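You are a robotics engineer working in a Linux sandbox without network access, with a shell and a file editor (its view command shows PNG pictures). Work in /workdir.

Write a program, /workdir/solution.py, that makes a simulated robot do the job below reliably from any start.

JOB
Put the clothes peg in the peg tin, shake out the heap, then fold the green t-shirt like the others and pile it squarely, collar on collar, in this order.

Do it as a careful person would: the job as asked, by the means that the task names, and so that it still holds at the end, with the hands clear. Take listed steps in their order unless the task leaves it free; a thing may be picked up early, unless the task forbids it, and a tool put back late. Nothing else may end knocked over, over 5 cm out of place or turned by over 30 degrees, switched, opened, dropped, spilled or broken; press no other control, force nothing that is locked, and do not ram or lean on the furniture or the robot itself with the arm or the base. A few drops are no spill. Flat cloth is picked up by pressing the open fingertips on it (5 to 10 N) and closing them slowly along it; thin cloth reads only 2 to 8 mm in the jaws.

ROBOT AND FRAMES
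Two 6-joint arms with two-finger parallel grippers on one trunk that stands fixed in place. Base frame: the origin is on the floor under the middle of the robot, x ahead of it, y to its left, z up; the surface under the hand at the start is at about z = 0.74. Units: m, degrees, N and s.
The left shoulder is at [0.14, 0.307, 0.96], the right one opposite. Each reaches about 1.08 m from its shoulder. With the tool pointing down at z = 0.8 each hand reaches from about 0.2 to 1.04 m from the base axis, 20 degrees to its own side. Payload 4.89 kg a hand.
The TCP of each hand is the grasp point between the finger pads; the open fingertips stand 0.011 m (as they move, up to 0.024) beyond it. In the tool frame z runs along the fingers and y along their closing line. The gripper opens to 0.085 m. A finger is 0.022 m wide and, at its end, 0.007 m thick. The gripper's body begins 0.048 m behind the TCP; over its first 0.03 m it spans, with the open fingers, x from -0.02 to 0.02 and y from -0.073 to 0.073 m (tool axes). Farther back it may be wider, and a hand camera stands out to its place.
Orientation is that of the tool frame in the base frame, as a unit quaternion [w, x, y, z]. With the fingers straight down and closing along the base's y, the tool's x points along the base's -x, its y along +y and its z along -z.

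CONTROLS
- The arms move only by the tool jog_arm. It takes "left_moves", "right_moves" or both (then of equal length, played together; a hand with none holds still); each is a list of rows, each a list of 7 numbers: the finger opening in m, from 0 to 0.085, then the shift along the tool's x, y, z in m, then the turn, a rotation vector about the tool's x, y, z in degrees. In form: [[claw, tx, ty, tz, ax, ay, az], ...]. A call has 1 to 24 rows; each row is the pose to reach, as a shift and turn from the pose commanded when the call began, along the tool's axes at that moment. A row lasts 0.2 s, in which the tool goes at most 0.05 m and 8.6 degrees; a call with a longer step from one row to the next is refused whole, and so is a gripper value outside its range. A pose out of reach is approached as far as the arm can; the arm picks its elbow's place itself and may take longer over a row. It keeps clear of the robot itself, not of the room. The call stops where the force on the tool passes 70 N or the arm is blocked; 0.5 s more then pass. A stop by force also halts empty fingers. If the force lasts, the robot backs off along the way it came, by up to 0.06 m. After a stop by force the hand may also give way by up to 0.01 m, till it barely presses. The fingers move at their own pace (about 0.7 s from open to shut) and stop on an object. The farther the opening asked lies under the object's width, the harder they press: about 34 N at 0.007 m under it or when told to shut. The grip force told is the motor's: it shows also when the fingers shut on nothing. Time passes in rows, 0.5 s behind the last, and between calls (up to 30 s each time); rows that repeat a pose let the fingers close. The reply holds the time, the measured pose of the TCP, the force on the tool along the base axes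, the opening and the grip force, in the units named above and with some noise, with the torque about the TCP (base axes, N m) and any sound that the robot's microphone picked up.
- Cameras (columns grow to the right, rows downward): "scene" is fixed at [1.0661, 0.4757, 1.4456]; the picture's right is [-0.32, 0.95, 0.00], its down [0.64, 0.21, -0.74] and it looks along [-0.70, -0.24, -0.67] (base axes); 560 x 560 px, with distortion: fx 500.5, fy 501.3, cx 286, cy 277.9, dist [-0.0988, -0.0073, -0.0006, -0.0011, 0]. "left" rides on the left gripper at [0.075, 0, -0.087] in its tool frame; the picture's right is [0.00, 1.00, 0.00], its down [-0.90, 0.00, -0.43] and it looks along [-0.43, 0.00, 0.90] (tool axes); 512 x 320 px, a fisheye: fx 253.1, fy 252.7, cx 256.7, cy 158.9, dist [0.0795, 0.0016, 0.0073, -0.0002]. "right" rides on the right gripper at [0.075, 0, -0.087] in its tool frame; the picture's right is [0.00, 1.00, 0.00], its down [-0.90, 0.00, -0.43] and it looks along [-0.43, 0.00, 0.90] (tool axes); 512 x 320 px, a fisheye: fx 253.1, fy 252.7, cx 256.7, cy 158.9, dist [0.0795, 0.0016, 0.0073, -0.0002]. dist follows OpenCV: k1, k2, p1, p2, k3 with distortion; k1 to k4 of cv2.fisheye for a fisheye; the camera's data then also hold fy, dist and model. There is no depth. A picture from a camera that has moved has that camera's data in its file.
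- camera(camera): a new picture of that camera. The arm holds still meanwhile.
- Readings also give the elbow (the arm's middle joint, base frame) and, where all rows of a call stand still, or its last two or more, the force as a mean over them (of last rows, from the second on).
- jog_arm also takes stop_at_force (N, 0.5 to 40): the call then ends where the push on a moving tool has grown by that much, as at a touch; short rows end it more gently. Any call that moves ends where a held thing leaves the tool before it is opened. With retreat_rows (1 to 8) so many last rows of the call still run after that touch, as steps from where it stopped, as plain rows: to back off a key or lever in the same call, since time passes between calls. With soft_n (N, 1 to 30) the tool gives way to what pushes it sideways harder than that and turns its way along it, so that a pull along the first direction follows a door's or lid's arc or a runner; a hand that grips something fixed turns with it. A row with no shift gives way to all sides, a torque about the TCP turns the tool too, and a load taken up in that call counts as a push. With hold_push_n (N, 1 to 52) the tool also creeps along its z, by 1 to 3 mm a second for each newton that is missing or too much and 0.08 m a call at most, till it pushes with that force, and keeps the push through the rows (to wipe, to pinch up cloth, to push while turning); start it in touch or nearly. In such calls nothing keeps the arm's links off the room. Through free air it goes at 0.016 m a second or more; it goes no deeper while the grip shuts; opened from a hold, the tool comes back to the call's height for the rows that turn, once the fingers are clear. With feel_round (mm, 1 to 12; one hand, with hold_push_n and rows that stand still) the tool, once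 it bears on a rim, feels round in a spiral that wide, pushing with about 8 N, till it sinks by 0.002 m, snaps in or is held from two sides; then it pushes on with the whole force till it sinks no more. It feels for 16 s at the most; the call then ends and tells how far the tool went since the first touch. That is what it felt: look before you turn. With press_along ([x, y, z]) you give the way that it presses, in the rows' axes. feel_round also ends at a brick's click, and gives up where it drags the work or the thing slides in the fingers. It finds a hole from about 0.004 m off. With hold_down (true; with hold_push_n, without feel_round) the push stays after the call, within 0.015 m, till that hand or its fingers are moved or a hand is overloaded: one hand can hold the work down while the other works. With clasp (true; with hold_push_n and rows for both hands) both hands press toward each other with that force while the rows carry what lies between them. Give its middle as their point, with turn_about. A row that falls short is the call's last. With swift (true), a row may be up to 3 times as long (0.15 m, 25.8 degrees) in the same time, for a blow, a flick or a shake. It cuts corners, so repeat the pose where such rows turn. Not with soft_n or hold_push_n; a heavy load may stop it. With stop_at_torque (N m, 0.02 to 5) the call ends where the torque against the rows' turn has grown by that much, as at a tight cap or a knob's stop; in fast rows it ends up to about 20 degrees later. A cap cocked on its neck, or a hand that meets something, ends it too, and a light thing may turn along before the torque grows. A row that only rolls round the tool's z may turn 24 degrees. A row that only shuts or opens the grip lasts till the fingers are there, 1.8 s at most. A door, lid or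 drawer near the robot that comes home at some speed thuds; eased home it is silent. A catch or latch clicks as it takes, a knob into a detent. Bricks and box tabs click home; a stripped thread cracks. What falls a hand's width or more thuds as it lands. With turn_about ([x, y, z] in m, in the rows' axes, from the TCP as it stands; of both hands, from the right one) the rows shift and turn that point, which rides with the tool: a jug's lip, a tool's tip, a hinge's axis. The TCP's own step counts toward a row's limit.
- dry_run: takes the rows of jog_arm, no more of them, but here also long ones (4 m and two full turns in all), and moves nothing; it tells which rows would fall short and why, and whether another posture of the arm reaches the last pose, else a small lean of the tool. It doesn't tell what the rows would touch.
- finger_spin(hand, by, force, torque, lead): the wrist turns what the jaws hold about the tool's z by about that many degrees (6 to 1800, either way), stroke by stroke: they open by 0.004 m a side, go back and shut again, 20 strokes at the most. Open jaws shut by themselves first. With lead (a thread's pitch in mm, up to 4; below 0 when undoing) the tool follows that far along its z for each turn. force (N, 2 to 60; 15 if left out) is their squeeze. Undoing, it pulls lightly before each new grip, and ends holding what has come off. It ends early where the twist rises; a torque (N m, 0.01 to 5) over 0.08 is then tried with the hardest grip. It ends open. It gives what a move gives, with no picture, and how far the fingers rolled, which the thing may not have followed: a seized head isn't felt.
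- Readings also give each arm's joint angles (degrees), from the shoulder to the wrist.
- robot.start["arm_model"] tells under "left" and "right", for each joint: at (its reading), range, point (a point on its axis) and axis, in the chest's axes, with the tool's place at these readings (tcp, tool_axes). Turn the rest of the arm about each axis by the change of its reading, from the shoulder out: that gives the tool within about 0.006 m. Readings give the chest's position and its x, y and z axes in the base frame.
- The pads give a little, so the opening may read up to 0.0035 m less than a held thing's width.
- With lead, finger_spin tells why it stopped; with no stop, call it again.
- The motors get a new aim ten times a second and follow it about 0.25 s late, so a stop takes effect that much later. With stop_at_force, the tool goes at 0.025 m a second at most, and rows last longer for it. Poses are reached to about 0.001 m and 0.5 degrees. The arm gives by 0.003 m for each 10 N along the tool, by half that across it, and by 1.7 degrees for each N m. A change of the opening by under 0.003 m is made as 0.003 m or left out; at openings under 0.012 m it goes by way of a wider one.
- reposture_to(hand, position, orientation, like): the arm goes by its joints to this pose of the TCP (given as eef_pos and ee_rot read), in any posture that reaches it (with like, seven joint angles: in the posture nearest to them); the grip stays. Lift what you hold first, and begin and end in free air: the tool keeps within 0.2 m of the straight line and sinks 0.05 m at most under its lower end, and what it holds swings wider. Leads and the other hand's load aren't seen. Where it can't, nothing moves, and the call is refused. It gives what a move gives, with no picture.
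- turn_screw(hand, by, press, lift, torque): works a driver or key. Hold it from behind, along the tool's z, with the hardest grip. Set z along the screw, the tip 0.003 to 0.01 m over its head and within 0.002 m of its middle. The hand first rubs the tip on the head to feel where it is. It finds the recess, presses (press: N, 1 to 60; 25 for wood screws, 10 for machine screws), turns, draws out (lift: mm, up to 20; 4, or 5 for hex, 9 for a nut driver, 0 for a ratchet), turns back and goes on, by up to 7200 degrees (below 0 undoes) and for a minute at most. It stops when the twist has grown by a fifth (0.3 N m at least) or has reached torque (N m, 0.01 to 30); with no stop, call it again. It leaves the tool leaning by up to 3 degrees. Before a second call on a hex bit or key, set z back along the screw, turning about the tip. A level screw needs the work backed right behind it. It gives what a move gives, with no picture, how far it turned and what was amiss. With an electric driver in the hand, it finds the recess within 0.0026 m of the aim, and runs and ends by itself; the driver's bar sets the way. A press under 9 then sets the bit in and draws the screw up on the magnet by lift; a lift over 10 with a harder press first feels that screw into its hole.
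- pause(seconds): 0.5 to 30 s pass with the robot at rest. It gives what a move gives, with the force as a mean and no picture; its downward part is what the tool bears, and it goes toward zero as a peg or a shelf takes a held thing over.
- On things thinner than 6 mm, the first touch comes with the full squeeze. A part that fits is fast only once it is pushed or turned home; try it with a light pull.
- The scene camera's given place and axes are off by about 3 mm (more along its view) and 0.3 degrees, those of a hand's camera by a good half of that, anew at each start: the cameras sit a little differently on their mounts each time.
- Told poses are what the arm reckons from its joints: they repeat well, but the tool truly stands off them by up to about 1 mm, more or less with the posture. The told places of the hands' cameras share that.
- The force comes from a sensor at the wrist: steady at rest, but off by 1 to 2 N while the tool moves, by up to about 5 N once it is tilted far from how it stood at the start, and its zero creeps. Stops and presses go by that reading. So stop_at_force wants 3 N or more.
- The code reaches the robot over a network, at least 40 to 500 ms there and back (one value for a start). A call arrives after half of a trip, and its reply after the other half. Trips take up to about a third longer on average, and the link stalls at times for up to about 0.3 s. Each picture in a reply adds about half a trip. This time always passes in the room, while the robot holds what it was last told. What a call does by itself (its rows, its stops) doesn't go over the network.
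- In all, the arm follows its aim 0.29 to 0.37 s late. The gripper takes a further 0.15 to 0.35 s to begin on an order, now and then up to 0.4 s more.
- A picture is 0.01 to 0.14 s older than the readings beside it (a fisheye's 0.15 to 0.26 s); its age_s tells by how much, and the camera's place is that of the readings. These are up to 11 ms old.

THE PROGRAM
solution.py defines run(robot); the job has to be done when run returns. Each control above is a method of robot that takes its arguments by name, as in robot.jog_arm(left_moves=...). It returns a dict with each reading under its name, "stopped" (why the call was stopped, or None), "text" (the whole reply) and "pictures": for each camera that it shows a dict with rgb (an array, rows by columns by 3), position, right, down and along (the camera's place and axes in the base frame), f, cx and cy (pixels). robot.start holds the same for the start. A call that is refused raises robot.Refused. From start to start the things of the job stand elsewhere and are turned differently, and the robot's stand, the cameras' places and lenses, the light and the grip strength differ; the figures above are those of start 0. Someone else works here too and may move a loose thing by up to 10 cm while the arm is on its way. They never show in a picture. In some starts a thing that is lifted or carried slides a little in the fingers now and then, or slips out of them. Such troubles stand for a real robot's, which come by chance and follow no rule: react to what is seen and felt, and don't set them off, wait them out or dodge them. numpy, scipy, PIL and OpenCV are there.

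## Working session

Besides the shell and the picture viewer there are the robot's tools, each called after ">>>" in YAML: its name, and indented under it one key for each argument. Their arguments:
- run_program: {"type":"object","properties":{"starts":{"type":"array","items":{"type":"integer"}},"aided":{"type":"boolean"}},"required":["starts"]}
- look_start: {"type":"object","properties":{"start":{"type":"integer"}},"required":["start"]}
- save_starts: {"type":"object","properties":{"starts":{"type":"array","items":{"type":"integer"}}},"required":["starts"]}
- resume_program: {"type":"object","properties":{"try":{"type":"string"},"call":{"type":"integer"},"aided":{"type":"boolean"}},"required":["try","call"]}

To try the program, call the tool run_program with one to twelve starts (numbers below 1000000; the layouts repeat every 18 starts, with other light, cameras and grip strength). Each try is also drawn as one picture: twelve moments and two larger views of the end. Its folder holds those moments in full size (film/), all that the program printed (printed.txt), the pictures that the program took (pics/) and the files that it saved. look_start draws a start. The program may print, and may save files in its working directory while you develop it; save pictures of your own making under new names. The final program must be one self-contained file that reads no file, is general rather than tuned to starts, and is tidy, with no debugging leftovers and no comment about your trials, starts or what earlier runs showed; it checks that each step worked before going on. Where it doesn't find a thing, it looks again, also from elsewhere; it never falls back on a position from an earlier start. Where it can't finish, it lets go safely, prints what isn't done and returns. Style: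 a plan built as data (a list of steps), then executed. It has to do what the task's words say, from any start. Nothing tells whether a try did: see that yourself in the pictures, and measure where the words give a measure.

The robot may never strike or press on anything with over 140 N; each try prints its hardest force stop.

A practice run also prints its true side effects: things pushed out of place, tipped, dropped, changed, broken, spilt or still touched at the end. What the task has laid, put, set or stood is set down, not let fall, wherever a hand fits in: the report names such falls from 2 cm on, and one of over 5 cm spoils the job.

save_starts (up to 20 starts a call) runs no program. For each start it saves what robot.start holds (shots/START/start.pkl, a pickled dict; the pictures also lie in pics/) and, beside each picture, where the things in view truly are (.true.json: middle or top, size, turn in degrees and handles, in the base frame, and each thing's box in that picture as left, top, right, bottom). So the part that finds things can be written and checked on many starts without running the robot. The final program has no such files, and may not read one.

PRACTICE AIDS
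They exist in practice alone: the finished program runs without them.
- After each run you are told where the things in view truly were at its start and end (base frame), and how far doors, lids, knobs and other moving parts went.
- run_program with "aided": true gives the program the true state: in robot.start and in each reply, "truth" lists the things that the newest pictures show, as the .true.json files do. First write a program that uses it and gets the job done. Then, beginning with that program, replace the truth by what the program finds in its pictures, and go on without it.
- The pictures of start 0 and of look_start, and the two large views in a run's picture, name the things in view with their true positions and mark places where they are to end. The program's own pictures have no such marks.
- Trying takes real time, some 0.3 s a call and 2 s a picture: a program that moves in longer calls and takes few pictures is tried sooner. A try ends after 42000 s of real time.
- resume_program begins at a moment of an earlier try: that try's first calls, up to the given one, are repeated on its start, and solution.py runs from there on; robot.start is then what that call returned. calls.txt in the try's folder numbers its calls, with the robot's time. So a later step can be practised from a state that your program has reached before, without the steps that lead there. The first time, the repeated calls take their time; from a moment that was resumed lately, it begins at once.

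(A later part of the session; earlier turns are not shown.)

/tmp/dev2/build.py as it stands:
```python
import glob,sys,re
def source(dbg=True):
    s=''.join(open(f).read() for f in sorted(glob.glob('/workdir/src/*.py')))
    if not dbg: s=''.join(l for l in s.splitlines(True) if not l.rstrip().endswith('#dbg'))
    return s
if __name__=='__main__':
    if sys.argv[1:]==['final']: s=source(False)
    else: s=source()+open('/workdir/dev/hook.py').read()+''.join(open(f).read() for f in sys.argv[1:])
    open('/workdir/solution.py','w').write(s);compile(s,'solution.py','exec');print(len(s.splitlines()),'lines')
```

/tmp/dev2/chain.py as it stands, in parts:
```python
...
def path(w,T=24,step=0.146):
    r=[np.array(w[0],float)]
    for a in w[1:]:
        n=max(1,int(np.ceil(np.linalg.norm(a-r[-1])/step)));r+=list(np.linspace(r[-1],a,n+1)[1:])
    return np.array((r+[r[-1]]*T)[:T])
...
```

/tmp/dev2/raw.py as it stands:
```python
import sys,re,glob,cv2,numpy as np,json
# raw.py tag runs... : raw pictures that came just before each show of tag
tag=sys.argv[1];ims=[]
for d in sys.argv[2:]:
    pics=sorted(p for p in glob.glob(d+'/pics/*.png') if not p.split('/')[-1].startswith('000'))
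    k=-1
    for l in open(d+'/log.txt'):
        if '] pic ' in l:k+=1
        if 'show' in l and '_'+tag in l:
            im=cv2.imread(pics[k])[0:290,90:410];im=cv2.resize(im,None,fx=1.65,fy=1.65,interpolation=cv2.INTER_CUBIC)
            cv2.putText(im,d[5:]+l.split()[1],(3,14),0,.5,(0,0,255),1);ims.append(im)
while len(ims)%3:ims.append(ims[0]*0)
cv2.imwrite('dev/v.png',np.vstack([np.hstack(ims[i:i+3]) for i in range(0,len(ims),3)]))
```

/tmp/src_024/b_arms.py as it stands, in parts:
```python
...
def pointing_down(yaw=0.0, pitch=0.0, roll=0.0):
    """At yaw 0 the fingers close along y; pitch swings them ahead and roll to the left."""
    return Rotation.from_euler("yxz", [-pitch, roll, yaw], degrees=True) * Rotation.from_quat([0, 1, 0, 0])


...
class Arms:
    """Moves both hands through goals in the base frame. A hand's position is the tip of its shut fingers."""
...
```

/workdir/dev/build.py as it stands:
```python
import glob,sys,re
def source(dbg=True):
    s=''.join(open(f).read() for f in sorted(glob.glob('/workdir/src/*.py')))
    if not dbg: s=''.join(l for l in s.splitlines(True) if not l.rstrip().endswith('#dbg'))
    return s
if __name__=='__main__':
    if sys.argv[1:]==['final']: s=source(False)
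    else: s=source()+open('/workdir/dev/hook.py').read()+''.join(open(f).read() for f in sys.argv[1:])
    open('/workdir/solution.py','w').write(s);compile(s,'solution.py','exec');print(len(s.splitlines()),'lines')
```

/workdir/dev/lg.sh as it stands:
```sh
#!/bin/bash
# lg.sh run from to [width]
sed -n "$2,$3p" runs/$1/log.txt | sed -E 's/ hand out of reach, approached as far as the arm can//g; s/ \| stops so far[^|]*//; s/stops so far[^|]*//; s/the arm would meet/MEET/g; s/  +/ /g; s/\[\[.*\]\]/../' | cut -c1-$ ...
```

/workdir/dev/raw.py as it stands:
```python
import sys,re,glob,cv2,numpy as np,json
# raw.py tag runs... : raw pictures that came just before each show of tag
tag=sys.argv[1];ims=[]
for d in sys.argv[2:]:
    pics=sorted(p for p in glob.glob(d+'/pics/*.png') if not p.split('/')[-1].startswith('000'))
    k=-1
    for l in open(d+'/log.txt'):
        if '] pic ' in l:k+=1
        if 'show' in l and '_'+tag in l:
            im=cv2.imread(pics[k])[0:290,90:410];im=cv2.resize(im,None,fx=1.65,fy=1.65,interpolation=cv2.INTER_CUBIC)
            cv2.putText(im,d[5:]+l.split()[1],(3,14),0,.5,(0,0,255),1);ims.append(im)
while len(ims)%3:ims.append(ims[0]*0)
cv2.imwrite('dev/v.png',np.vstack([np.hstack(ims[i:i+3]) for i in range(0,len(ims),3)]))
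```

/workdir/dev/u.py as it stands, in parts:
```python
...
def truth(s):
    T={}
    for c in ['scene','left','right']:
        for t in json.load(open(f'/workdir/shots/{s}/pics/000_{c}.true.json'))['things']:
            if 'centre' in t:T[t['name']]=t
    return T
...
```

>>> run_program:
  starts: [75,68,60,61,62,63,65,69,73,77,64,67]
  aided: true

```text
start 75: the program ran to its end; ended at 332 s after 145 calls; force stops 0; side effects: none; picture: runs/024_start75/film.png
truly, at the start (base frame, m): clothes peg middle [0.687, 0.372, 0.74], turned 142.0 degrees; peg tin top [0.747, 0.513, 0.738], turned -77.0 degrees; green work t-shirt middle [0.798, 0.104, 0.789], its own corners (two of the hem, then the upper outer ends) [[0.873, 0.054, 0.736], [0.837, 0.079, 0.736], [0.879, 0.133, 0.752], [0.882, 0.116, 0.735]], the middle of its top edge [0.781, 0.115, 0.831], 10% lying open; folded blue t-shirt middle [0.627, -0.332, 0.764], turned 171.0 degrees; folded red t-shirt middle [0.624, -0.339, 0.743], turned 169.0 degrees; peg tin middle [0.747, 0.513, 0.754], turned -77.0 degrees
truly, at the end (base frame, m): clothes peg middle [0.751, 0.513, 0.744], turned 149.0 degrees; peg tin top [0.747, 0.513, 0.738], turned -77.0 degrees; green work t-shirt middle [0.634, -0.316, 0.785], its own corners (two of the hem, then the upper outer ends) [[0.617, -0.447, 0.775], [0.569, -0.438, 0.775], [0.683, -0.394, 0.784], [0.58, -0.346, 0.774]], the middle of its top edge [0.608, -0.494, 0.775], 28% lying open; peg tin middle [0.747, 0.513, 0.754], turned -77.0 degrees; grey work shorts middle [1.13, 0.531, 0.774], its own corners (two of the hem, then the upper outer ends) [[1.08, 0.486, 0.741], [1.172, 0.428, 0.741], [1.209, 0.613, 0.741],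 [1.072, 0.57, 0.741]], the middle of its top edge [1.065, 0.635, 0.741], 20% lying open; small laundry basket middle [1.132, 0.531, 0.779], turned -101.0 degrees; folded blue t-shirt middle [0.627, -0.332, 0.764], turned 171.0 degrees; folded red t-shirt middle [0.624, -0.339, 0.743], turned 169.0 degrees
Done: the peg is in its tin and the green t-shirt lies folded on the pile.

start 68: the program ran to its end; ended at 597 s after 206 calls; force stops 0; side effects: none; picture: runs/024_start68/film.png
truly, at the start (base frame, m): clothes peg middle [0.35, 0.189, 0.752], turned -134.0 degrees; peg tin top [0.336, 0.333, 0.75], turned -84.0 degrees; green work t-shirt middle [0.526, -0.02, 0.801], its own corners (two of the hem, then the upper outer ends) [[0.438, 0.004, 0.748], [0.48, -0.009, 0.748], [0.458, -0.073, 0.764], [0.45, -0.058, 0.747]], the middle of its top edge [0.545, -0.025, 0.843], 10% lying open; peg tin middle [0.336, 0.333, 0.766], turned -84.0 degrees; grey work shorts middle [0.721, 0.483, 0.786], its own corners (two of the hem, then the upper outer ends) [[0.688, 0.425, 0.753], [0.794, 0.399, 0.753], [0.77, 0.586, 0.753], [0.654, 0.502, 0.753]], the middle of its top edge [0.626, 0.561, 0.753], 20% lying open; small laundry basket middle [0.723, 0.484, 0.791], turned -83.0 degrees
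truly, at the end (base frame, m): clothes peg middle [0.336, 0.336, 0.756], turned 141.0 degrees; peg tin top [0.337, 0.335, 0.75], turned -83.0 degrees; green work t-shirt middle [0.527, -0.491, 0.799], its own corners (two of the hem, then the upper outer ends) [[0.573, -0.628, 0.787], [0.496, -0.637, 0.79], [0.591, -0.52, 0.803], [0.489, -0.528, 0.798]], the middle of its top edge [0.55, -0.669, 0.787], 28% lying open; peg tin middle [0.337, 0.335, 0.766], turned -83.0 degrees; folded blue t-shirt middle [0.527, -0.507, 0.776], turned -171.0 degrees; grey work shorts middle [0.721, 0.483, 0.786], its own corners (two of the hem, then the upper outer ends) [[0.688, 0.425, 0.753], [0.793, 0.399, 0.753], [0.77, 0.587, 0.753], [0.654, 0.503, 0.753]], the middle of its top edge [0.626, 0.561, 0.753], 20% lying open; small laundry basket middle [0.723, 0.484, 0.791], turned -83.0 degrees; folded red t-shirt middle [0.526, -0.514, 0.755], turned -173.0 degrees
Setback in 'take it by its hem': the hands don't find the hem
Done: the peg is in its tin and the green t-shirt lies folded on the pile.

start 60: the program ran to its end; ended at 294 s after 123 calls; force stops 0; side effects: none; picture: runs/024_start60/film.png
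truly, at the start (base frame, m): clothes peg middle [0.409, 0.261, 0.746], turned 61.0 degrees; peg tin top [0.459, 0.405, 0.744], turned -74.0 degrees; green work t-shirt middle [0.524, 0.016, 0.795], its own corners (two of the hem, then the upper outer ends) [[0.442, 0.056, 0.742], [0.481, 0.036, 0.742], [0.447, -0.023, 0.758], [0.442, -0.006, 0.742]], the middle of its top edge [0.542, 0.007, 0.837], 10% lying open; peg tin middle [0.459, 0.405, 0.76], turned -74.0 degrees; grey work shorts middle [0.812, 0.473, 0.78], its own corners (two of the hem, then the upper outer ends) [[0.768, 0.422, 0.747], [0.867, 0.376, 0.747], [0.88, 0.565, 0.747], [0.749, 0.504, 0.747]], the middle of its top edge [0.733, 0.567, 0.747], 20% lying open; small laundry basket middle [0.814, 0.473, 0.785], turned -94.0 degrees
truly, at the end (base frame, m): clothes peg middle [0.454, 0.409, 0.75], turned 149.0 degrees; peg tin top [0.459, 0.405, 0.744], turned -74.0 degrees; green work t-shirt middle [0.426, -0.442, 0.792], its own corners (two of the hem, then the upper outer ends) [[0.423, -0.588, 0.781], [0.37, -0.577, 0.784], [0.489, -0.482, 0.789], [0.363, -0.483, 0.781]], the middle of its top edge [0.413, -0.62, 0.782], 28% lying open; peg tin middle [0.459, 0.405, 0.76], turned -74.0 degrees; grey work shorts middle [0.812, 0.473, 0.78], its own corners (two of the hem, then the upper outer ends) [[0.768, 0.422, 0.747], [0.867, 0.376, 0.747], [0.88, 0.565, 0.747], [0.749, 0.504, 0.747]], the middle of its top edge [0.733, 0.567, 0.747], 20% lying open; small laundry basket middle [0.814, 0.473, 0.785], turned -94.0 degrees; folded blue t-shirt middle [0.43, -0.46, 0.77], turned 176.0 degrees; folded red t-shirt middle [0.425, -0.468, 0.75], turned 175.0 degrees
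Done: the peg is in its tin and the green t-shirt lies folded on the pile.

start 61: the program ran to its end; ended at 407 s after 167 calls; force stops 0; side effects: none; picture: runs/024_start61/film.png
truly, at the start (base frame, m): clothes peg middle [0.345, 0.351, 0.748], turned -172.0 degrees; peg tin top [0.427, 0.528, 0.746], turned -61.0 degrees; green work t-shirt middle [0.499, 0.147, 0.782], its own corners (two of the hem, then the upper outer ends) [[0.388, 0.147, 0.745], [0.511, 0.174, 0.744], [0.401, 0.052, 0.746], [0.423, 0.218, 0.743]], the middle of its top edge [0.614, 0.108, 0.745], 12% lying open; peg tin middle [0.427, 0.528, 0.762], turned -61.0 degrees
truly, at the end (base frame, m): clothes peg middle [0.426, 0.527, 0.752], turned 165.0 degrees; peg tin top [0.427, 0.528, 0.746], turned -61.0 degrees; green work t-shirt middle [0.402, -0.292, 0.793], its own corners (two of the hem, then the upper outer ends) [[0.412, -0.439, 0.783], [0.355, -0.434, 0.789], [0.472, -0.325, 0.796], [0.337, -0.344, 0.783]], the middle of its top edge [0.385, -0.47, 0.783], 27% lying open; peg tin middle [0.427, 0.528, 0.762], turned -61.0 degrees; grey work shorts middle [0.78, 0.605, 0.782], its own corners (two of the hem, then the upper outer ends) [[0.737, 0.554, 0.749], [0.837, 0.51, 0.749], [0.847, 0.699, 0.749], [0.717, 0.636, 0.749]], the middle of its top edge [0.701, 0.699, 0.749], 20% lying open; small laundry basket middle [0.782, 0.606, 0.787], turned -93.0 degrees; folded blue t-shirt middle [0.408, -0.311, 0.772], turned 177.0 degrees; folded red t-shirt middle [0.403, -0.319, 0.751], turned 175.0 degrees
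Done: the peg is in its tin and the green t-shirt lies folded on the pile.

start 62: the program ran to its end; ended at 407 s after 182 calls; force stops 0; side effects: none; picture: runs/024_start62/film.png
truly, at the start (base frame, m): clothes peg middle [0.527, 0.295, 0.736], turned 35.0 degrees; peg tin top [0.602, 0.399, 0.734], turned -134.0 degrees; green work t-shirt middle [0.61, 0.005, 0.77], its own corners (two of the hem, then the upper outer ends) [[0.501, 0.026, 0.733], [0.628, 0.029, 0.732], [0.496, -0.07, 0.734], [0.549, 0.089, 0.731]], the middle of its top edge [0.716, -0.054, 0.733], 12% lying open; peg tin middle [0.602, 0.399, 0.75], turned -134.0 degrees; folded blue t-shirt middle [0.462, -0.43, 0.76], turned 163.0 degrees; folded red t-shirt middle [0.452, -0.436, 0.739], turned 162.0 degrees
truly, at the end (base frame, m): clothes peg middle [0.606, 0.398, 0.74], turned 1.0 degrees; peg tin top [0.602, 0.399, 0.734], turned -134.0 degrees; green work t-shirt middle [0.459, -0.415, 0.783], its own corners (two of the hem, then the upper outer ends) [[0.415, -0.574, 0.771], [0.409, -0.548, 0.777], [0.506, -0.489, 0.779], [0.417, -0.432, 0.771]], the middle of its top edge [0.423, -0.583, 0.781], 26% lying open; peg tin middle [0.602, 0.399, 0.75], turned -134.0 degrees; grey work shorts middle [0.972, 0.404, 0.77], its own corners (two of the hem, then the upper outer ends) [[0.92, 0.361, 0.737], [1.01, 0.299, 0.737], [1.055, 0.483, 0.737], [0.916, 0.446, 0.737]], the middle of its top edge [0.911, 0.51, 0.737], 20% lying open; small laundry basket middle [0.974, 0.403, 0.775], turned -104.0 degrees; folded blue t-shirt middle [0.462, -0.43, 0.76], turned 163.0 degrees; folded red t-shirt middle [0.452, -0.436, 0.739], turned 162.0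 degrees
Setback in 'take it by its hem': the shirt has slipped out of the fingers
Done: the peg is in its tin and the green t-shirt lies folded on the pile.

start 63: the program ran to its end; ended at 318 s after 123 calls; force stops 0; side effects: none; picture: runs/024_start63/film.png
truly, at the start (base frame, m): clothes peg middle [0.35, 0.38, 0.742], turned 14.0 degrees; peg tin top [0.33, 0.531, 0.74], turned -71.0 degrees; green work t-shirt middle [0.5, 0.137, 0.776], its own corners (two of the hem, then the upper outer ends) [[0.61, 0.149, 0.738], [0.49, 0.109, 0.737], [0.587, 0.242, 0.739], [0.582, 0.075, 0.737]], the middle of its top edge [0.381, 0.163, 0.739], 12% lying open; peg tin middle [0.33, 0.531, 0.756], turned -71.0 degrees; grey work shorts middle [0.714, 0.635, 0.776], its own corners (two of the hem, then the upper outer ends) [[0.677, 0.579, 0.743], [0.78, 0.546, 0.742], [0.77, 0.735, 0.743], [0.648, 0.659, 0.742]], the middle of its top edge [0.625, 0.719, 0.742], 20% lying open; small laundry basket middle [0.716, 0.635, 0.781], turned -87.0 degrees
truly, at the end (base frame, m): clothes peg middle [0.333, 0.531, 0.746], turned 65.0 degrees; peg tin top [0.33, 0.531, 0.74], turned -71.0 degrees; green work t-shirt middle [0.456, -0.319, 0.789], its own corners (two of the hem, then the upper outer ends) [[0.472, -0.465, 0.781], [0.419, -0.469, 0.785], [0.493, -0.367, 0.792], [0.413, -0.357, 0.776]], the middle of its top edge [0.472, -0.495, 0.777], 27% lying open; peg tin middle [0.33, 0.531, 0.756], turned -71.0 degrees; grey work shorts middle [0.714, 0.635, 0.776], its own corners (two of the hem, then the upper outer ends) [[0.677, 0.579, 0.743], [0.78, 0.546, 0.742], [0.77, 0.735, 0.743], [0.648, 0.659, 0.742]], the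 middle of its top edge [0.625, 0.719, 0.742], 20% lying open; small laundry basket middle [0.716, 0.635, 0.781], turned -87.0 degrees; folded blue t-shirt middle [0.458, -0.333, 0.765], turned -178.0 degrees; folded red t-shirt middle [0.452, -0.342, 0.745], turned -180.0 degrees
Done: the peg is in its tin and the green t-shirt lies folded on the pile.

start 65: the program ran to its end; ended at 710 s after 291 calls; force stops 0; side effects: none; picture: runs/024_start65/film.png
truly, at the start (base frame, m): clothes peg middle [0.316, 0.268, 0.739], turned 157.0 degrees; peg tin top [0.408, 0.458, 0.737], turned 140.0 degrees; green work t-shirt middle [0.507, 0.115, 0.773], its own corners (two of the hem, then the upper outer ends) [[0.398, 0.095, 0.735], [0.515, 0.144, 0.734], [0.428, 0.004, 0.736], [0.42, 0.171, 0.734]], the middle of its top edge [0.627, 0.097, 0.736], 12% lying open; peg tin middle [0.408, 0.458, 0.753], turned 140.0 degrees
truly, at the end (base frame, m): clothes peg middle [0.411, 0.456, 0.743], turned -174.0 degrees; peg tin top [0.408, 0.458, 0.737], turned 140.0 degrees; green work t-shirt middle [0.518, -0.353, 0.784], its own corners (two of the hem, then the upper outer ends) [[0.576, -0.5, 0.777], [0.513, -0.489, 0.773], [0.586, -0.406, 0.781], [0.466, -0.394, 0.773]], the middle of its top edge [0.543, -0.531, 0.774], 28% lying open; peg tin middle [0.408, 0.458, 0.753], turned 140.0 degrees; grey work shorts middle [0.701, 0.617, 0.772], its own corners (two of the hem, then the upper outer ends) [[0.668, 0.558, 0.739], [0.774, 0.533, 0.739], [0.75, 0.72, 0.739], [0.634, 0.636, 0.739]], the middle of its top edge [0.606, 0.694, 0.739], 20% lying open; small laundry basket middle [0.703, 0.617, 0.778], turned -83.0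 degrees; folded blue t-shirt middle [0.521, -0.368, 0.762], turned -172.0 degrees; folded red t-shirt middle [0.518, -0.377, 0.742], turned -174.0 degrees
Setback in 'get it squarely on the pile': the shirt doesn't lie neatly on the pile
Done: the peg is in its tin and the green t-shirt lies folded on the pile.

start 69: the program ran to its end; ended at 368 s after 165 calls; force stops 0; side effects: none; picture: runs/024_start69/film.png
truly, at the start (base frame, m): clothes peg middle [0.449, 0.28, 0.737], turned 170.0 degrees; peg tin top [0.457, 0.472, 0.735], turned -88.0 degrees; green work t-shirt middle [0.636, 0.082, 0.771], its own corners (two of the hem, then the upper outer ends) [[0.746, 0.1, 0.733], [0.629, 0.054, 0.732], [0.718, 0.192, 0.734], [0.722, 0.025, 0.732]], the middle of its top edge [0.517, 0.102, 0.734], 12% lying open; peg tin middle [0.457, 0.472, 0.751], turned -88.0 degrees
truly, at the end (base frame, m): clothes peg middle [0.458, 0.466, 0.741], turned 141.0 degrees; peg tin top [0.457, 0.472, 0.735], turned -88.0 degrees; green work t-shirt middle [0.609, -0.369, 0.781], its own corners (two of the hem, then the upper outer ends) [[0.663, -0.522, 0.771], [0.587, -0.521, 0.771], [0.679, -0.391, 0.784], [0.56, -0.438, 0.771]], the middle of its top edge [0.622, -0.543, 0.772], 27% lying open; peg tin middle [0.457, 0.472, 0.751], turned -88.0 degrees; grey work shorts middle [0.824, 0.591, 0.77], its own corners (two of the hem, then the upper outer ends) [[0.79, 0.533, 0.737], [0.895, 0.506, 0.737], [0.875, 0.694, 0.737], [0.757, 0.611, 0.737]], the middle of its top edge [0.73, 0.671, 0.737], 20% lying open; small laundry basket middle [0.826, 0.592, 0.776], turned -84.0 degrees; folded blue t-shirt middle [0.614, -0.378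, 0.76], turned -172.0 degrees; folded red t-shirt middle [0.612, -0.385, 0.74], turned -174.0 degrees
Setback in 'take it by its hem': the shirt has slipped out of the fingers
Done: the peg is in its tin and the green t-shirt lies folded on the pile.

start 73: the program ran to its end; ended at 220 s after 121 calls; force stops 0; side effects: none; picture: runs/024_start73/film.png
truly, at the start (base frame, m): clothes peg middle [0.272, 0.318, 0.753], turned 88.0 degrees; peg tin top [0.358, 0.418, 0.751], turned -93.0 degrees; green work t-shirt middle [0.487, 0.105, 0.801], its own corners (two of the hem, then the upper outer ends) [[0.574, 0.079, 0.748], [0.532, 0.092, 0.748], [0.557, 0.156, 0.764], [0.565, 0.14, 0.748]], the middle of its top edge [0.468, 0.111, 0.843], 10% lying open; peg tin middle [0.358, 0.418, 0.767], turned -93.0 degrees; grey work shorts middle [0.682, 0.609, 0.786], its own corners (two of the hem, then the upper outer ends) [[0.648, 0.552, 0.753], [0.752, 0.523, 0.753], [0.734, 0.711, 0.753], [0.615, 0.63, 0.753]], the middle of its top edge [0.59, 0.69, 0.753], 20% lying open; small laundry basket middle [0.684, 0.61, 0.792], turned -85.0 degrees
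truly, at the end (base frame, m): clothes peg middle [0.236, 0.318, 0.753], turned 90.0 degrees; peg tin top [0.358, 0.418, 0.751], turned -93.0 degrees; green work t-shirt middle [0.487, 0.105, 0.801], its own corners (two of the hem, then the upper outer ends) [[0.574, 0.079, 0.748], [0.532, 0.092, 0.748], [0.557, 0.156, 0.764], [0.565, 0.14, 0.748]], the middle of its top edge [0.468, 0.111, 0.843], 10% lying open; peg tin middle [0.358, 0.418, 0.767], turned -93.0 degrees; grey work shorts middle [0.682, 0.609, 0.786], its own corners (two of the hem, then the upper outer ends) [[0.648, 0.552, 0.753], [0.752, 0.523, 0.753], [0.734, 0.711, 0.753], [0.615, 0.63, 0.753]], the middle of its top edge [0.59, 0.69, 0.753], 20% lying open; small laundry basket middle [0.684, 0.61, 0.792], turned -85.0 degrees
Setback in 'put the peg in the tin': the peg isn't between the fingers
Setback in 'put the peg in the tin': the peg isn't between the fingers
Setback in 'put the peg in the tin': the peg isn't between the fingers
Setback in 'put the peg in the tin': the peg isn't between the fingers
Setback in 'put the peg in the tin': the peg isn't between the fingers
Setback in 'put the peg in the tin': the peg isn't between the fingers
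Setback in 'put the peg in the tin': a move was cut short: the robot is in its own way
Setback in 'put the peg in the tin': a move was cut short: the robot is in its own way
Setback in 'put the peg in the tin': a move was cut short: the robot is in its own way
Setback in 'put the peg in the tin': a move was cut short: the robot is in its own way
Setback in 'put the peg in the tin': a move was cut short: the robot is in its own way
Not done: put the peg in the tin; take the shirt by two far corners; take it by its hem; shake it out and spread it; fold it in half; fold its sides under; get it squarely on the pile; leave the pile in its place; see that the peg is still in the tin

start 77: the program ran to its end; ended at 370 s after 135 calls; force stops 0; side effects: none; picture: runs/024_start77/film.png
truly, at the start (base frame, m): clothes peg middle [0.544, 0.269, 0.748], turned 117.0 degrees; peg tin top [0.631, 0.394, 0.746], turned -91.0 degrees; green work t-shirt middle [0.716, 0.035, 0.782], its own corners (two of the hem, then the upper outer ends) [[0.827, 0.031, 0.744], [0.702, 0.008, 0.743], [0.816, 0.127, 0.745], [0.789, -0.038, 0.743]], the middle of its top edge [0.602, 0.078, 0.745], 12% lying open; peg tin middle [0.631, 0.394, 0.762], turned -91.0 degrees; folded blue t-shirt middle [0.618, -0.428, 0.771], turned 174.0 degrees; folded red t-shirt middle [0.612, -0.436, 0.751], turned 173.0 degrees
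truly, at the end (base frame, m): clothes peg middle [0.631, 0.395, 0.752], turned 134.0 degrees; peg tin top [0.631, 0.394, 0.746], turned -91.0 degrees; green work t-shirt middle [0.625, -0.414, 0.794], its own corners (two of the hem, then the upper outer ends) [[0.608, -0.557, 0.782], [0.559, -0.554, 0.791], [0.691, -0.453, 0.795], [0.579, -0.463, 0.782]], the middle of its top edge [0.597, -0.585, 0.783], 27% lying open; peg tin middle [0.631, 0.394, 0.762], turned -91.0 degrees; grey work shorts middle [0.998, 0.498, 0.781], its own corners (two of the hem, then the upper outer ends) [[0.954, 0.448, 0.748], [1.051, 0.4, 0.748], [1.068, 0.589, 0.748], [0.936, 0.531, 0.748]], the middle of its top edge [0.922, 0.594, 0.748], 20% lying open; small laundry basket middle [1.0, 0.498, 0.787], turned -95.0 degrees; folded blue t-shirt middle [0.618, -0.428, 0.771], turned 174.0 degrees; folded red t-shirt middle [0.612, -0.436, 0.751], turned 173.0 degrees
Done: the peg is in its tin and the green t-shirt lies folded on the pile.

start 64: the program ran to its end; ended at 319 s after 132 calls; force stops 0; side effects: none; picture: runs/024_start64/film.png
truly, at the start (base frame, m): clothes peg middle [0.361, 0.359, 0.753], turned -107.0 degrees; peg tin top [0.457, 0.487, 0.751], turned -87.0 degrees; green work t-shirt middle [0.499, 0.164, 0.787], its own corners (two of the hem, then the upper outer ends) [[0.388, 0.158, 0.75], [0.51, 0.191, 0.749], [0.406, 0.064, 0.751], [0.421, 0.231, 0.748]], the middle of its top edge [0.616, 0.13, 0.75], 12% lying open; peg tin middle [0.457, 0.487, 0.767], turned -87.0 degrees; folded blue t-shirt middle [0.441, -0.325, 0.777], turned -179.0 degrees
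truly, at the end (base frame, m): clothes peg middle [0.454, 0.487, 0.757], turned 140.0 degrees; peg tin top [0.457, 0.487, 0.751], turned -87.0 degrees; green work t-shirt middle [0.439, -0.306, 0.799], its own corners (two of the hem, then the upper outer ends) [[0.479, -0.461, 0.788], [0.419, -0.428, 0.8], [0.495, -0.38, 0.797], [0.387, -0.33, 0.788]], the middle of its top edge [0.467, -0.493, 0.788], 28% lying open; peg tin middle [0.457, 0.487, 0.767], turned -87.0 degrees; grey work shorts middle [0.759, 0.635, 0.787], its own corners (two of the hem, then the upper outer ends) [[0.718, 0.581, 0.754], [0.82, 0.542, 0.754], [0.821, 0.731, 0.754], [0.694, 0.663, 0.754]], the middle of its top edge [0.675, 0.725, 0.754], 20% lying open; small laundry basket middle [0.761, 0.635, 0.792], turned -90.0 degrees; folded blue t-shirt middle [0.441, -0.325, 0.777], turned -179.0 degrees; folded red t-shirt middle [0.438, -0.332, 0.756], turned 180.0 degrees
Done: the peg is in its tin and the green t-shirt lies folded on the pile.

start 67: the program ran to its end; ended at 458 s after 189 calls; force stops 0; side effects: none; picture: runs/024_start67/film.png
truly, at the start (base frame, m): clothes peg middle [0.309, 0.166, 0.751], turned 101.0 degrees; peg tin top [0.36, 0.329, 0.749], turned -115.0 degrees; green work t-shirt middle [0.51, -0.01, 0.786], its own corners (two of the hem, then the upper outer ends) [[0.401, -0.031, 0.748], [0.517, 0.019, 0.747], [0.432, -0.122, 0.749], [0.423, 0.046, 0.746]], the middle of its top edge [0.631, -0.026, 0.748], 12% lying open; grey work shorts middle [0.7, 0.494, 0.785], its own corners (two of the hem, then the upper outer ends) [[0.668, 0.435, 0.752], [0.773, 0.411, 0.752], [0.748, 0.598, 0.752], [0.632, 0.512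, 0.752]], the middle of its top edge [0.604, 0.571, 0.752], 20% lying open; small laundry basket middle [0.702, 0.494, 0.79], turned -82.0 degrees; peg tin middle [0.36, 0.329, 0.765], turned -115.0 degrees
truly, at the end (base frame, m): clothes peg middle [0.361, 0.328, 0.755], turned -160.0 degrees; peg tin top [0.36, 0.329, 0.749], turned -115.0 degrees; green work t-shirt middle [0.522, -0.478, 0.797], its own corners (two of the hem, then the upper outer ends) [[0.575, -0.643, 0.786], [0.538, -0.633, 0.786], [0.584, -0.492, 0.797], [0.475, -0.51, 0.788]], the middle of its top edge [0.572, -0.642, 0.798], 26% lying open; peg tin middle [0.36, 0.329, 0.765], turned -115.0 degrees; grey work shorts middle [0.7, 0.494, 0.785], its own corners (two of the hem, then the upper outer ends) [[0.668, 0.435, 0.752], [0.773, 0.411, 0.752], [0.748, 0.598, 0.752], [0.632, 0.512, 0.752]], the middle of its top edge [0.604, 0.571, 0.752], 20% lying open; small laundry basket middle [0.702, 0.494, 0.79], turned -82.0 degrees; folded blue t-shirt middle [0.526, -0.491, 0.775], turned -167.0 degrees; folded red t-shirt middle [0.528, -0.497, 0.754], turned -169.0 degrees
Done: the peg is in its tin and the green t-shirt lies folded on the pile.
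```

```bash
cd /workdir; dev/lg.sh 024_start73 18 62 190 | grep -v "pic \|tin score"; echo ...; grep -n "in its own way" runs/024_start73/log.txt | head -1; n=$(grep -n "in its own way" runs/024_start73/log.txt | head -1 | cut -d: -f1); dev/lg.sh 024_start73 $((n-5)) $((n+3)) 190; grep -o "'clothes peg', 'centre': [^]]*]" runs/024_start73/truth.txt | uniq -c
```

```text
== STEP put the peg in the tin after call 11
 12[ 27| 21.1] 6 sw l:[0.408 0.453 0.964] F[-1 0 0] g85.3 
 show s04_tin Frame([0.358, 0.416],85.000)
 14[ 33| 24.7] 8 sw l:[0.269 0.314 0.964] F[0 1 0] g85.3 
 show s05_peg Frame([0.268, 0.317],90.000)
 16[ 36| 27.0] 3 sw l:[0.274 0.317 0.838] F[-2 0 1] g85.3 
 show s06_peg Frame([0.26725, 0.3155],90.000)
 18[ 39| 29.3] 3 l:[0.276 0.317 0.809] F[-1 1 0] g40.0 
 19[ 42| 32.8] 24 st l:[0.278 0.317 0.778] F[-2 1 1] g40.0 stopped in row 13 (left hand): the force on the tool changed by as much as was asked; the commanded pose now lies on the row's line
 20[ 45| 35.5] 5 l:[0.277 0.317 0.78 ] F[-2 0 0] g6.0 
SETBACK the peg isn't between the fingers
 21[ 47| 38.1] 7 l:[0.38 0.355 0.914] F[0 0 0] g6.0 r:[ 0.512 -0.401 1.316] F[1 0 0] g85.3 
 22[ 49| 39.9] 4 sw l:[0.38 0.355 0.914] F[0 0 0] g85.3 r:[ 0.512 -0.401 1.316] F[0 0 0] g85.3 
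== STEP put the peg in the tin after call 22
 23[ 51| 42.6] 8 sw l:[0.406 0.456 0.964] F[-1 0 0] g85.3 
 show s07_tin Frame([0.36, 0.416],85.000)
 25[ 56| 46.3] 8 sw l:[0.267 0.316 0.964] F[0 0 0] g85.3 
 show s08_peg Frame([0.26125, 0.31625],90.000)
 27[ 59| 48.5] 3 sw l:[0.27 0.317 0.838] F[-1 0 0] g85.3 
 show s09_peg Frame([0.2605, 0.31475],90.000)
 29[ 61| 50.7] 3 l:[0.27 0.316 0.809] F[-2 1 0] g40.5 
 30[ 64| 54.1] 24 st l:[0.271 0.317 0.778] F[-2 0 2] g40.5 stopped in row 13 (left hand): the force on the tool changed by as much as was asked; the commanded pose now lies on the row's line
 31[ 68| 57.4] 6 l:[0.271 0.317 0.781] F[-1 1 3] g6.9 
SETBACK the peg isn't between the fingers
 32[ 70| 59.9] 7 l:[0.38 0.355 0.914] F[-1 0 0] g6.9 r:[ 0.506 -0.439 1.448] F[0 0 0] g85.3 
 33[ 73| 62.5] 4 sw l:[0.38 0.354 0.914] F[ 0 0 -1] g85.3 r:[ 0.506 -0.439 1.448] F[0 0 0] g85.3 
== STEP put the peg in the tin after call 33
 34[ 75| 65.1] 8 sw l:[0.409 0.457 0.963] F[-1 0 0] g85.3 
 show s10_tin Frame([0.36, 0.416],85.000)
 36[ 79| 68.7] 8 sw l:[0.26 0.315 0.964] F[0 1 1] g85.3 
 show s11_peg Frame([0.2545, 0.31625],90.000)
 38[ 82| 70.9] 3 sw l:[0.262 0.317 0.837] F[-2 1 0] g85.3 
 show s12_peg Frame([0.25375, 0.31475],90.000)
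...
138:SETBACK a move was cut short: the robot is in its own way
 88[ 183|164.6] 8 sw l:[0.236 0.315 0.965] F[0 0 0] g85.3 
 89[ 185| 0.0] pic left .. [0.468,0.111,0.843] 0.1 0.916
 show s23_peg Frame([0.2335, 0.31625],90.000)
 90[ 186|166.4] 3 sw l:[0.236 0.315 0.95 ] F[0 0 0] g85.3 left: row 1 (row 1: MEET the robot's body; short by 0.049 m and 8.0 degrees)
 91[ 187|167.6] 2 sw l:[0.236 0.315 0.95 ] F[0 1 0] g85.3 left: row 1 (row 1: MEET the robot's body; short by 0.113 m and 23.0 degrees)
SETBACK a move was cut short: the robot is in its own way
 92[ 189|169.7] 5 l:[0.382 0.355 0.949] F[0 0 0] g85.3 r:[ 0.485 -0.626 1.84 ] F[-2 1 -1] g85.3 
 93[ 191|171.5] 4 sw l:[0.381 0.355 0.949] F[-1 0 0] g85.3 r:[ 0.485 -0.627 1.84 ] F[-2 1 -1] g85.3 
== STEP put the peg in the tin after call 93
      8 'clothes peg', 'centre': [0.272, 0.318, 0.753]
      3 'clothes peg', 'centre': [0.265, 0.318, 0.753]
      3 'clothes peg', 'centre': [0.258, 0.318, 0.753]
      3 'clothes peg', 'centre': [0.251, 0.318, 0.753]
      3 'clothes peg', 'centre': [0.245, 0.318, 0.753]
      3 'clothes peg', 'centre': [0.24, 0.318, 0.753]
     10 'clothes peg', 'centre': [0.236, 0.318, 0.753]
```

```bash
cd /workdir && for d in runs/024_*; do echo "${d#runs/024_} $(grep -E '^(final|half |fit =|lump|pinch again|SETBACK|lay)' $d/log.txt | sed -E 's/half place (-?1) ([0-9.]*).*/w\1 d\2/; s/^half ([0-9.]*).*/h\1/; s/final ([-0-9.]*).*/top \1/; s/SETBACK (.{25}).*/SB \1/' | tr '\n' ';' | cut -c1-420)"; done; python3 dev/raw.py final runs/024_start{75,68,60,61,62,63,65,69,77,64,67}
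```

```text
start60 w-1 d0.56;h0.3592;lay 0.0 -12 -0.0287 0.004 0.008;top 0.0404;fit = 0.8101;lump 0.0385;
start61 w-1 d0.56;h0.353;lay 0.0 0 -0.0225 0.004 0.008;top 0.0491;fit = 0.8026;lump 0.0467;
start62 SB the shirt has slipped out;w1 d0.5;h0.3482;lay 0.0 0 -0.021 0.004 0.008;top 0.0494;fit = 0.8649;lump 0.0442;
start63 w1 d0.56;h0.3515;pinch again 0.004;lay 0.0 0 -0.027 0.004 0.008;top 0.0439;fit = 0.8079;lump 0.0442;
start64 w-1 d0.56;h0.3658;lay 0.0 0 -0.0353 0.004 0.008;top 0.0396;fit = 0.8898;lump 0.036;
start65 w1 d0.56;h0.3428;lay 0.0 0 -0.021 0.004 0.008;top 0.0382;fit = 1.1331;lump 0.0373;lay 0.0 0 -0.0275 0.0034 0.0077;top 0.0432;fit = 1.2173;lump 0.0423;lay 0.0 0 -0.0275 0.0089 0.0049;top 0.0592;fit = 1.3538;lump 0.0613;SB the shirt doesn't lie nea;w1 d0.56;h0.3653;pinch again 0.0053;lay 0.0 0 -0.0408 0.004 0.008;top 0.0512;fit = 0.9398;lump 0.0486;
start67 w-1 d0.56;h0.3423;lay 0.0 0 -0.021 0.004 0.008;top 0.0398;fit = 0.9559;lump 0.0354;
start68 SB the hands don't find the ;w1 d0.56;h0.3531;lay 0.0 0 -0.0226 0.004 0.008;top 0.0414;fit = 0.902;lump 0.0461;
start69 SB the shirt has slipped out;w-1 d0.56;h0.3507;pinch again 0.0053;lay 0.0 0 -0.027 0.004 0.008;top 0.0378;fit = 0.9079;lump 0.0322;
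start73 SB the peg isn't between the;SB the peg isn't between the;SB the peg isn't between the;SB the peg isn't between the;SB the peg isn't between the;SB the peg isn't between the;SB a move was cut short: the;SB a move was cut short: the;SB a move was cut short: the;SB a move was cut short: the;SB a move was cut short: the;
start75 w1 d0.44;h0.367;lay 0.0 0 -0.0365 0.004 0.008;top 0.0483;fit = 1.0959;lump 0.0474;lay 0.0 0 -0.0275 0.0089 0.0122;top 0.0423;fit = 0.8865;lump 0.0392;
start77 w1 d0.44;h0.3554;lay 0.0 0 -0.0249 0.004 0.008;top 0.0437;fit = 1.1131;lump 0.0442;lay 0.0 0 -0.0275 0.0041 0.0098;top 0.0457;fit = 0.9947;lump 0.0461;
```

View /workdir/dev/v.png

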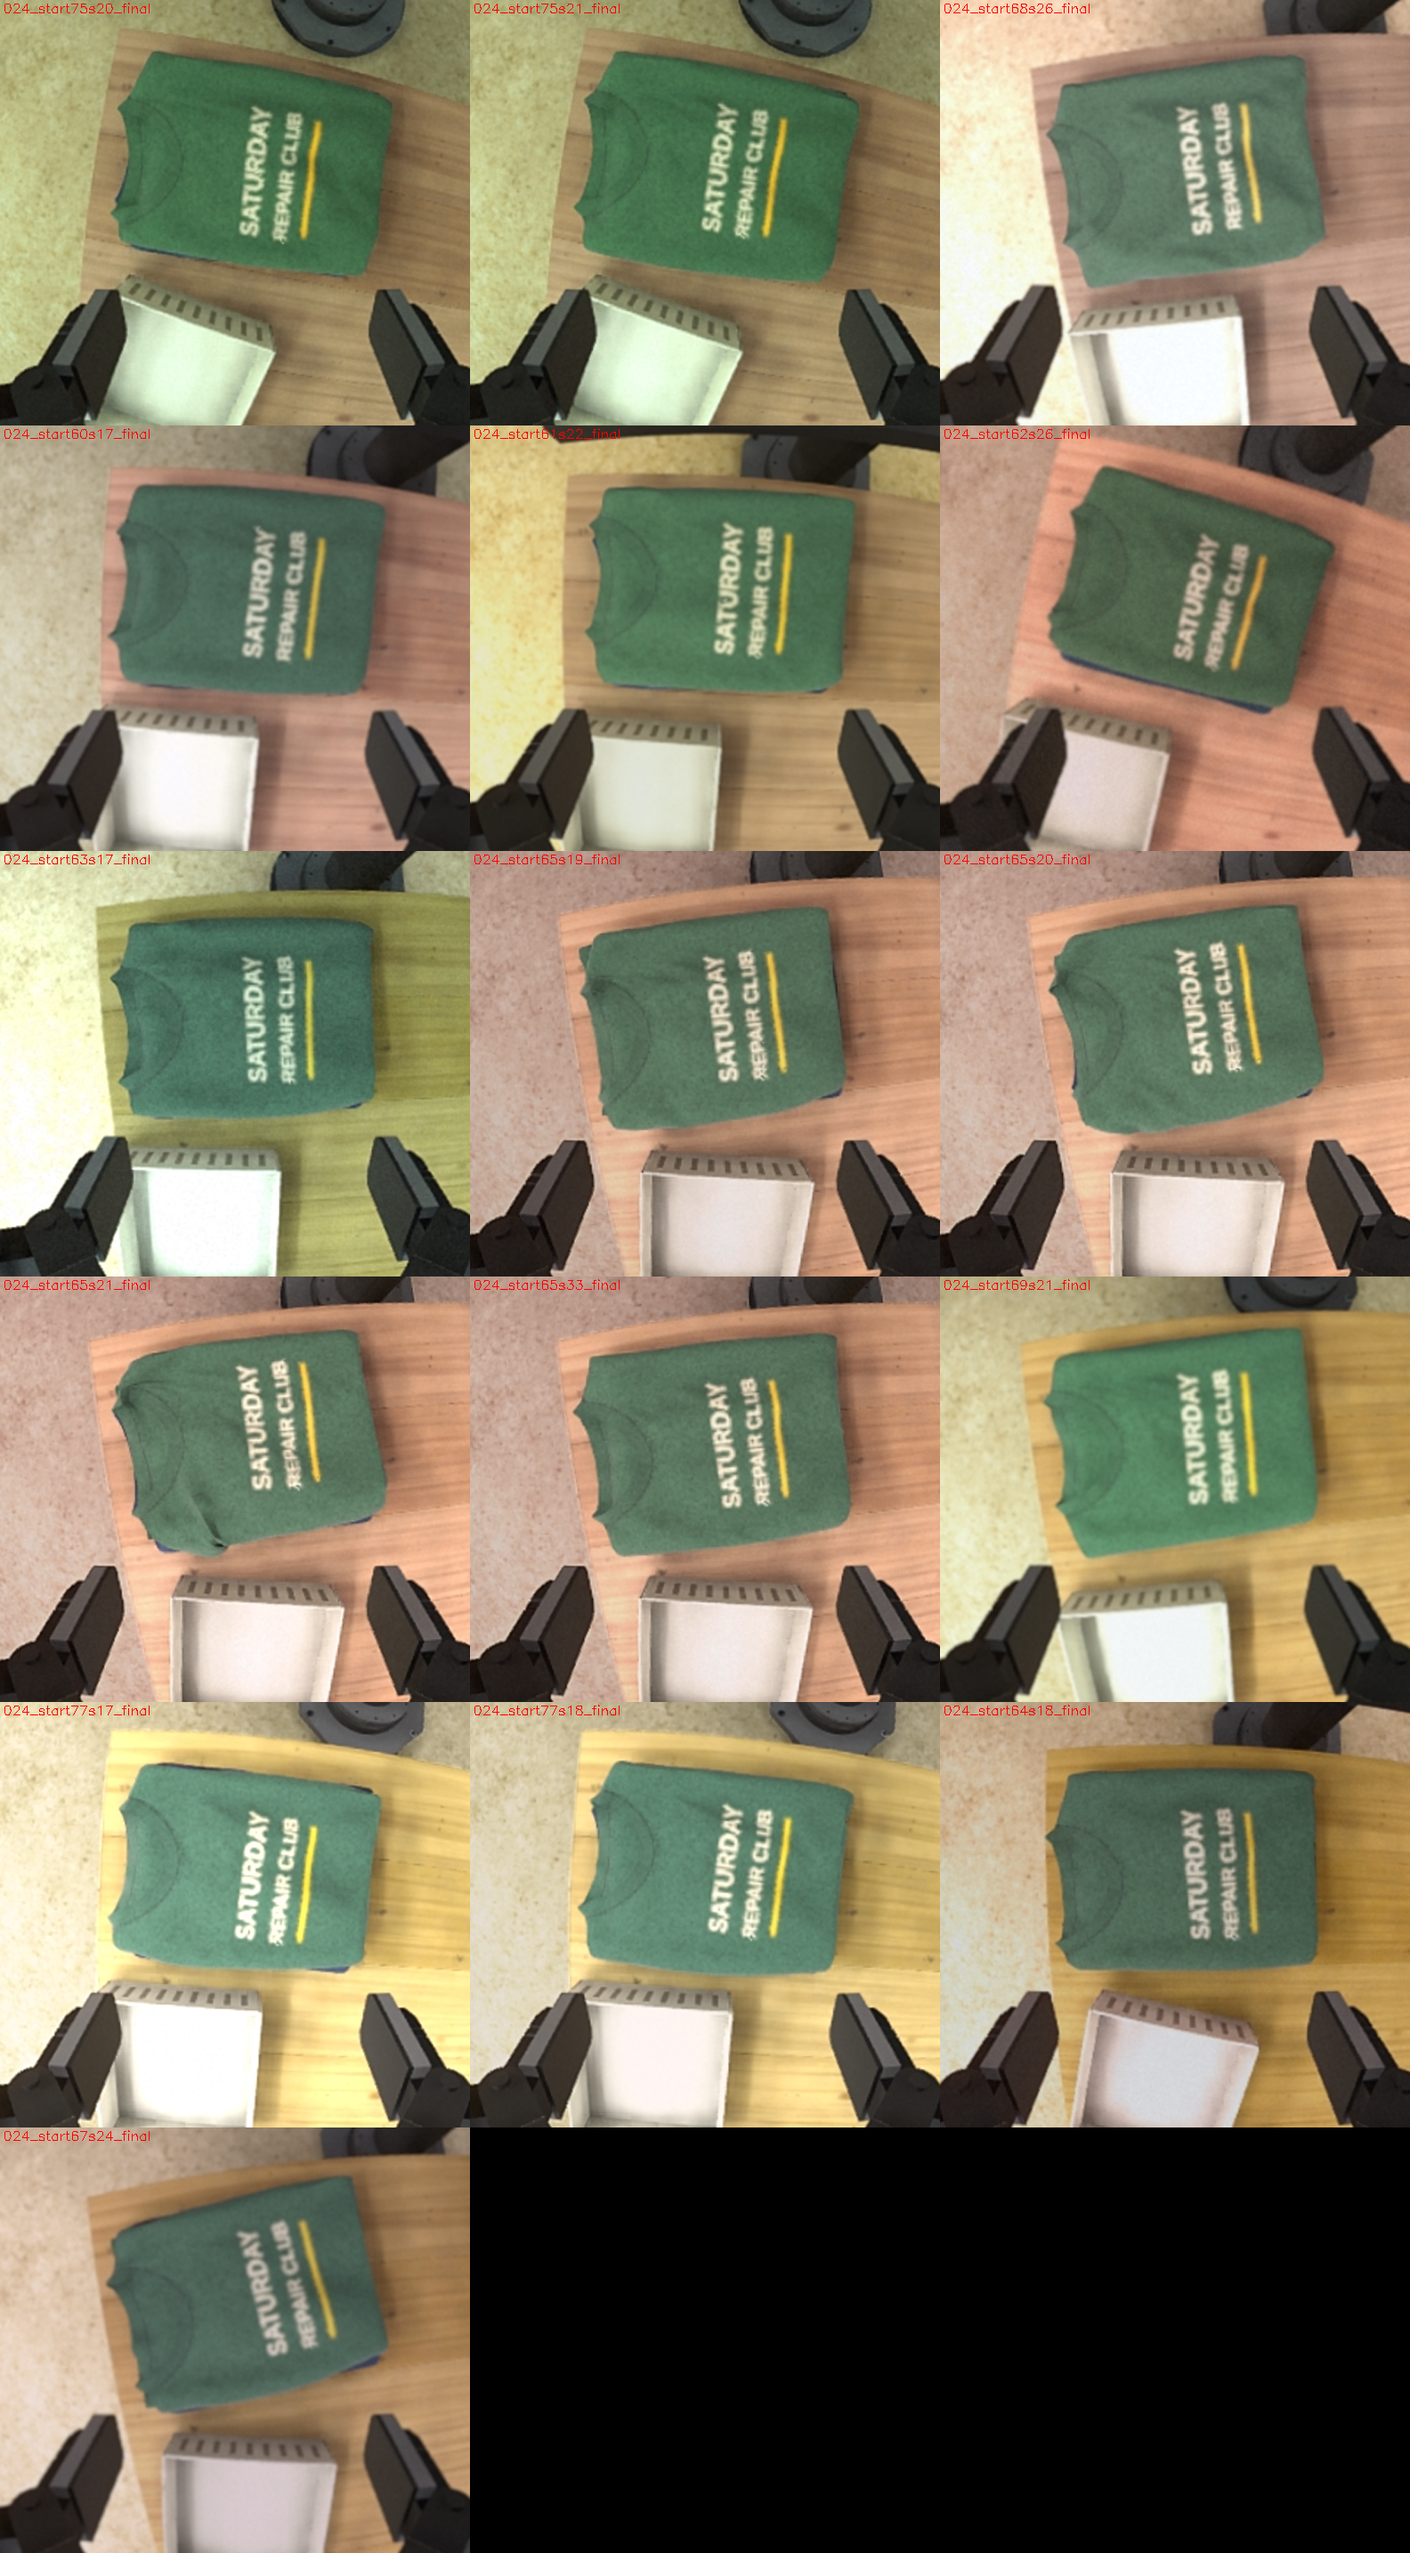

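```bash
cd /workdir/dev && cat > pg.py <<'EOF'
from u import *
st=pickle.load(open('/workdir/shots/0/start.pkl','rb'))
print(st['arm_model']['left']['range'],st['arm_model']['left']['at'])
A=Arms(types.SimpleNamespace(start=st));A.table=0.74
def lean(p):
    r=A.reach['left'].lean(np.array([[p[0],p[1],0.74]]),pointing_down(),0.74)[0];return np.degrees((r*pointing_down().inv()).magnitude()[0])
R=[]
for d in glob.glob('/workdir/shots/*'):
    n=int(os.path.basename(d));T=truth(n)
    if 'clothes peg' in T and 'peg tin' in T:
        p,t=T['clothes peg']['centre'],T['peg tin']['centre'];R.append((round(np.hypot(p[0]-.06,p[1]-.42),3),n,n%18,p[:2],round(lean(p)),t[:2],round(lean(t))))
for r in sorted(R)[:14]:print(*r)
print(len(R),sorted((r[-1],r[2]) for r in R)[-8:])
EOF
python3 pg.py; cd ..; for d in runs/024_*; do echo "${d#runs/024_} $(grep -E '^(half [0-9]|fit 0)' $d/log.txt | sed -E 's/^half ([0-9.]*).*/h\1/; s/  +/ /g' | tr '\n' ';' | cut -c1-330) $(grep -o 'pile Pile.*' $d/log.txt | tail -1 | grep -o '),0.*')"; done
```

```text
[[-170.0, 170.0], [-95.0, 112.0], [0.0, 0.0], [2.0, 164.0], [-66.0, 273.0], [-170.0, 170.0], [-175.0, 175.0]] [-35.27, -2.95, 0.0, 110.07, 107.09, 90.01, -35.25]
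0.282 139 13 [0.296, 0.265] 14 [0.347, 0.428] 12
0.293 7 7 [0.345, 0.351] 11 [0.427, 0.528] 0
0.293 9 9 [0.35, 0.38] 11 [0.33, 0.531] 11
0.293 115 7 [0.345, 0.351] 11 [0.427, 0.528] 0
0.293 117 9 [0.35, 0.38] 11 [0.33, 0.531] 11
0.293 133 7 [0.345, 0.351] 11 [0.427, 0.528] 0
0.293 135 9 [0.35, 0.38] 11 [0.33, 0.531] 11
0.295 12 12 [0.319, 0.279] 11 [0.408, 0.429] 0
0.295 102 12 [0.319, 0.279] 11 [0.408, 0.429] 0
0.295 120 12 [0.319, 0.279] 11 [0.408, 0.429] 0
0.295 138 12 [0.319, 0.279] 11 [0.408, 0.429] 0
0.297 11 11 [0.316, 0.269] 10 [0.408, 0.458] 0
0.298 101 11 [0.316, 0.268] 10 [0.408, 0.458] 0
0.298 119 11 [0.316, 0.268] 10 [0.408, 0.458] 0
57 [(5, 1), (7, 13), (7, 13), (11, 9), (11, 9), (11, 9), (12, 13), (12, 14)]
start60 h0.3592;fit 0.9314 [-4 -4 2 -1] [2 5] [ 1 1 12 2] [19 9] -1.0148; ),0.35131,0.26787)
start61 h0.353;fit 0.9382 [-5 -6 -1 -4] [4 1] [ 1 1 11 2] [20 7] 0.2448; ),0.35181,0.26769)
start62 h0.3482;fit 0.9265 [ 2 -1 -3 -8] [-8 -6] [1 5 9 2] [15 19] 0.7881; ),0.35483,0.26684)
start63 h0.3515;fit 0.9331 [ 0 -1 1 0] [1 0] [2 1 9 1] [20 14] -0.3014; ),0.34774,0.26547)
start64 h0.3658;fit 0.9347 [-6 -2 6 2] [14 1] [ 1 0 11 3] [13 14] -0.813; ),0.35132,0.26783)
start65 h0.3428;fit 0.9399 [ 7 -2 -3 5] [-12 6] [3 1 6 2] [28 10] -0.601;fit 0.9189 [-3 -1 -6 11] [-7 14] [2 2 5 3] [30 15] 1.5626;fit 0.8849 [-8 -5 -8 9] [-5 14] [13 2 8 5] [29 24] 1.9036;h0.3653;fit 0.9201 [-3 -8 2 7] [4 8] [ 1 3 12 3] [21 9] -2.2392; ),0.35545,0.26937)
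start67 h0.3423;fit 0.9362 [ 0 2 -2 1] [-3 -2] [2 1 6 1] [24 7] 0.6678; ),0.34833,0.26740)
start68 h0.3531;fit 0.9356 [-1 1 0 7] [0 4] [1 1 9 2] [23 9] -0.6809; ),0.35408,0.27332)
start69 h0.3507;fit 0.9228 [ 1 -8 7 0] [3 8] [ 2 2 12 1] [23 7] -0.9722; ),0.34951,0.26835)
start73  ),0.35298,0.26924)
start75 h0.367;fit 0.9117 [-15 -3 1 -5] [18 -4] [ 1 2 12 5] [18 24] -0.903;fit 0.9246 [-6 -1 2 10] [ 9 10] [ 1 2 10 1] [18 19] -0.403; ),0.35345,0.26756)
start77 h0.3554;fit 0.917 [ 4 5 -1 3] [-4 -2] [2 1 7 2] [28 13] -0.6702;fit 0.9155 [3 1 1 7] [-1 5] [ 2 2 11 4] [25 12] -0.6461; ),0.35374,0.26639)
```

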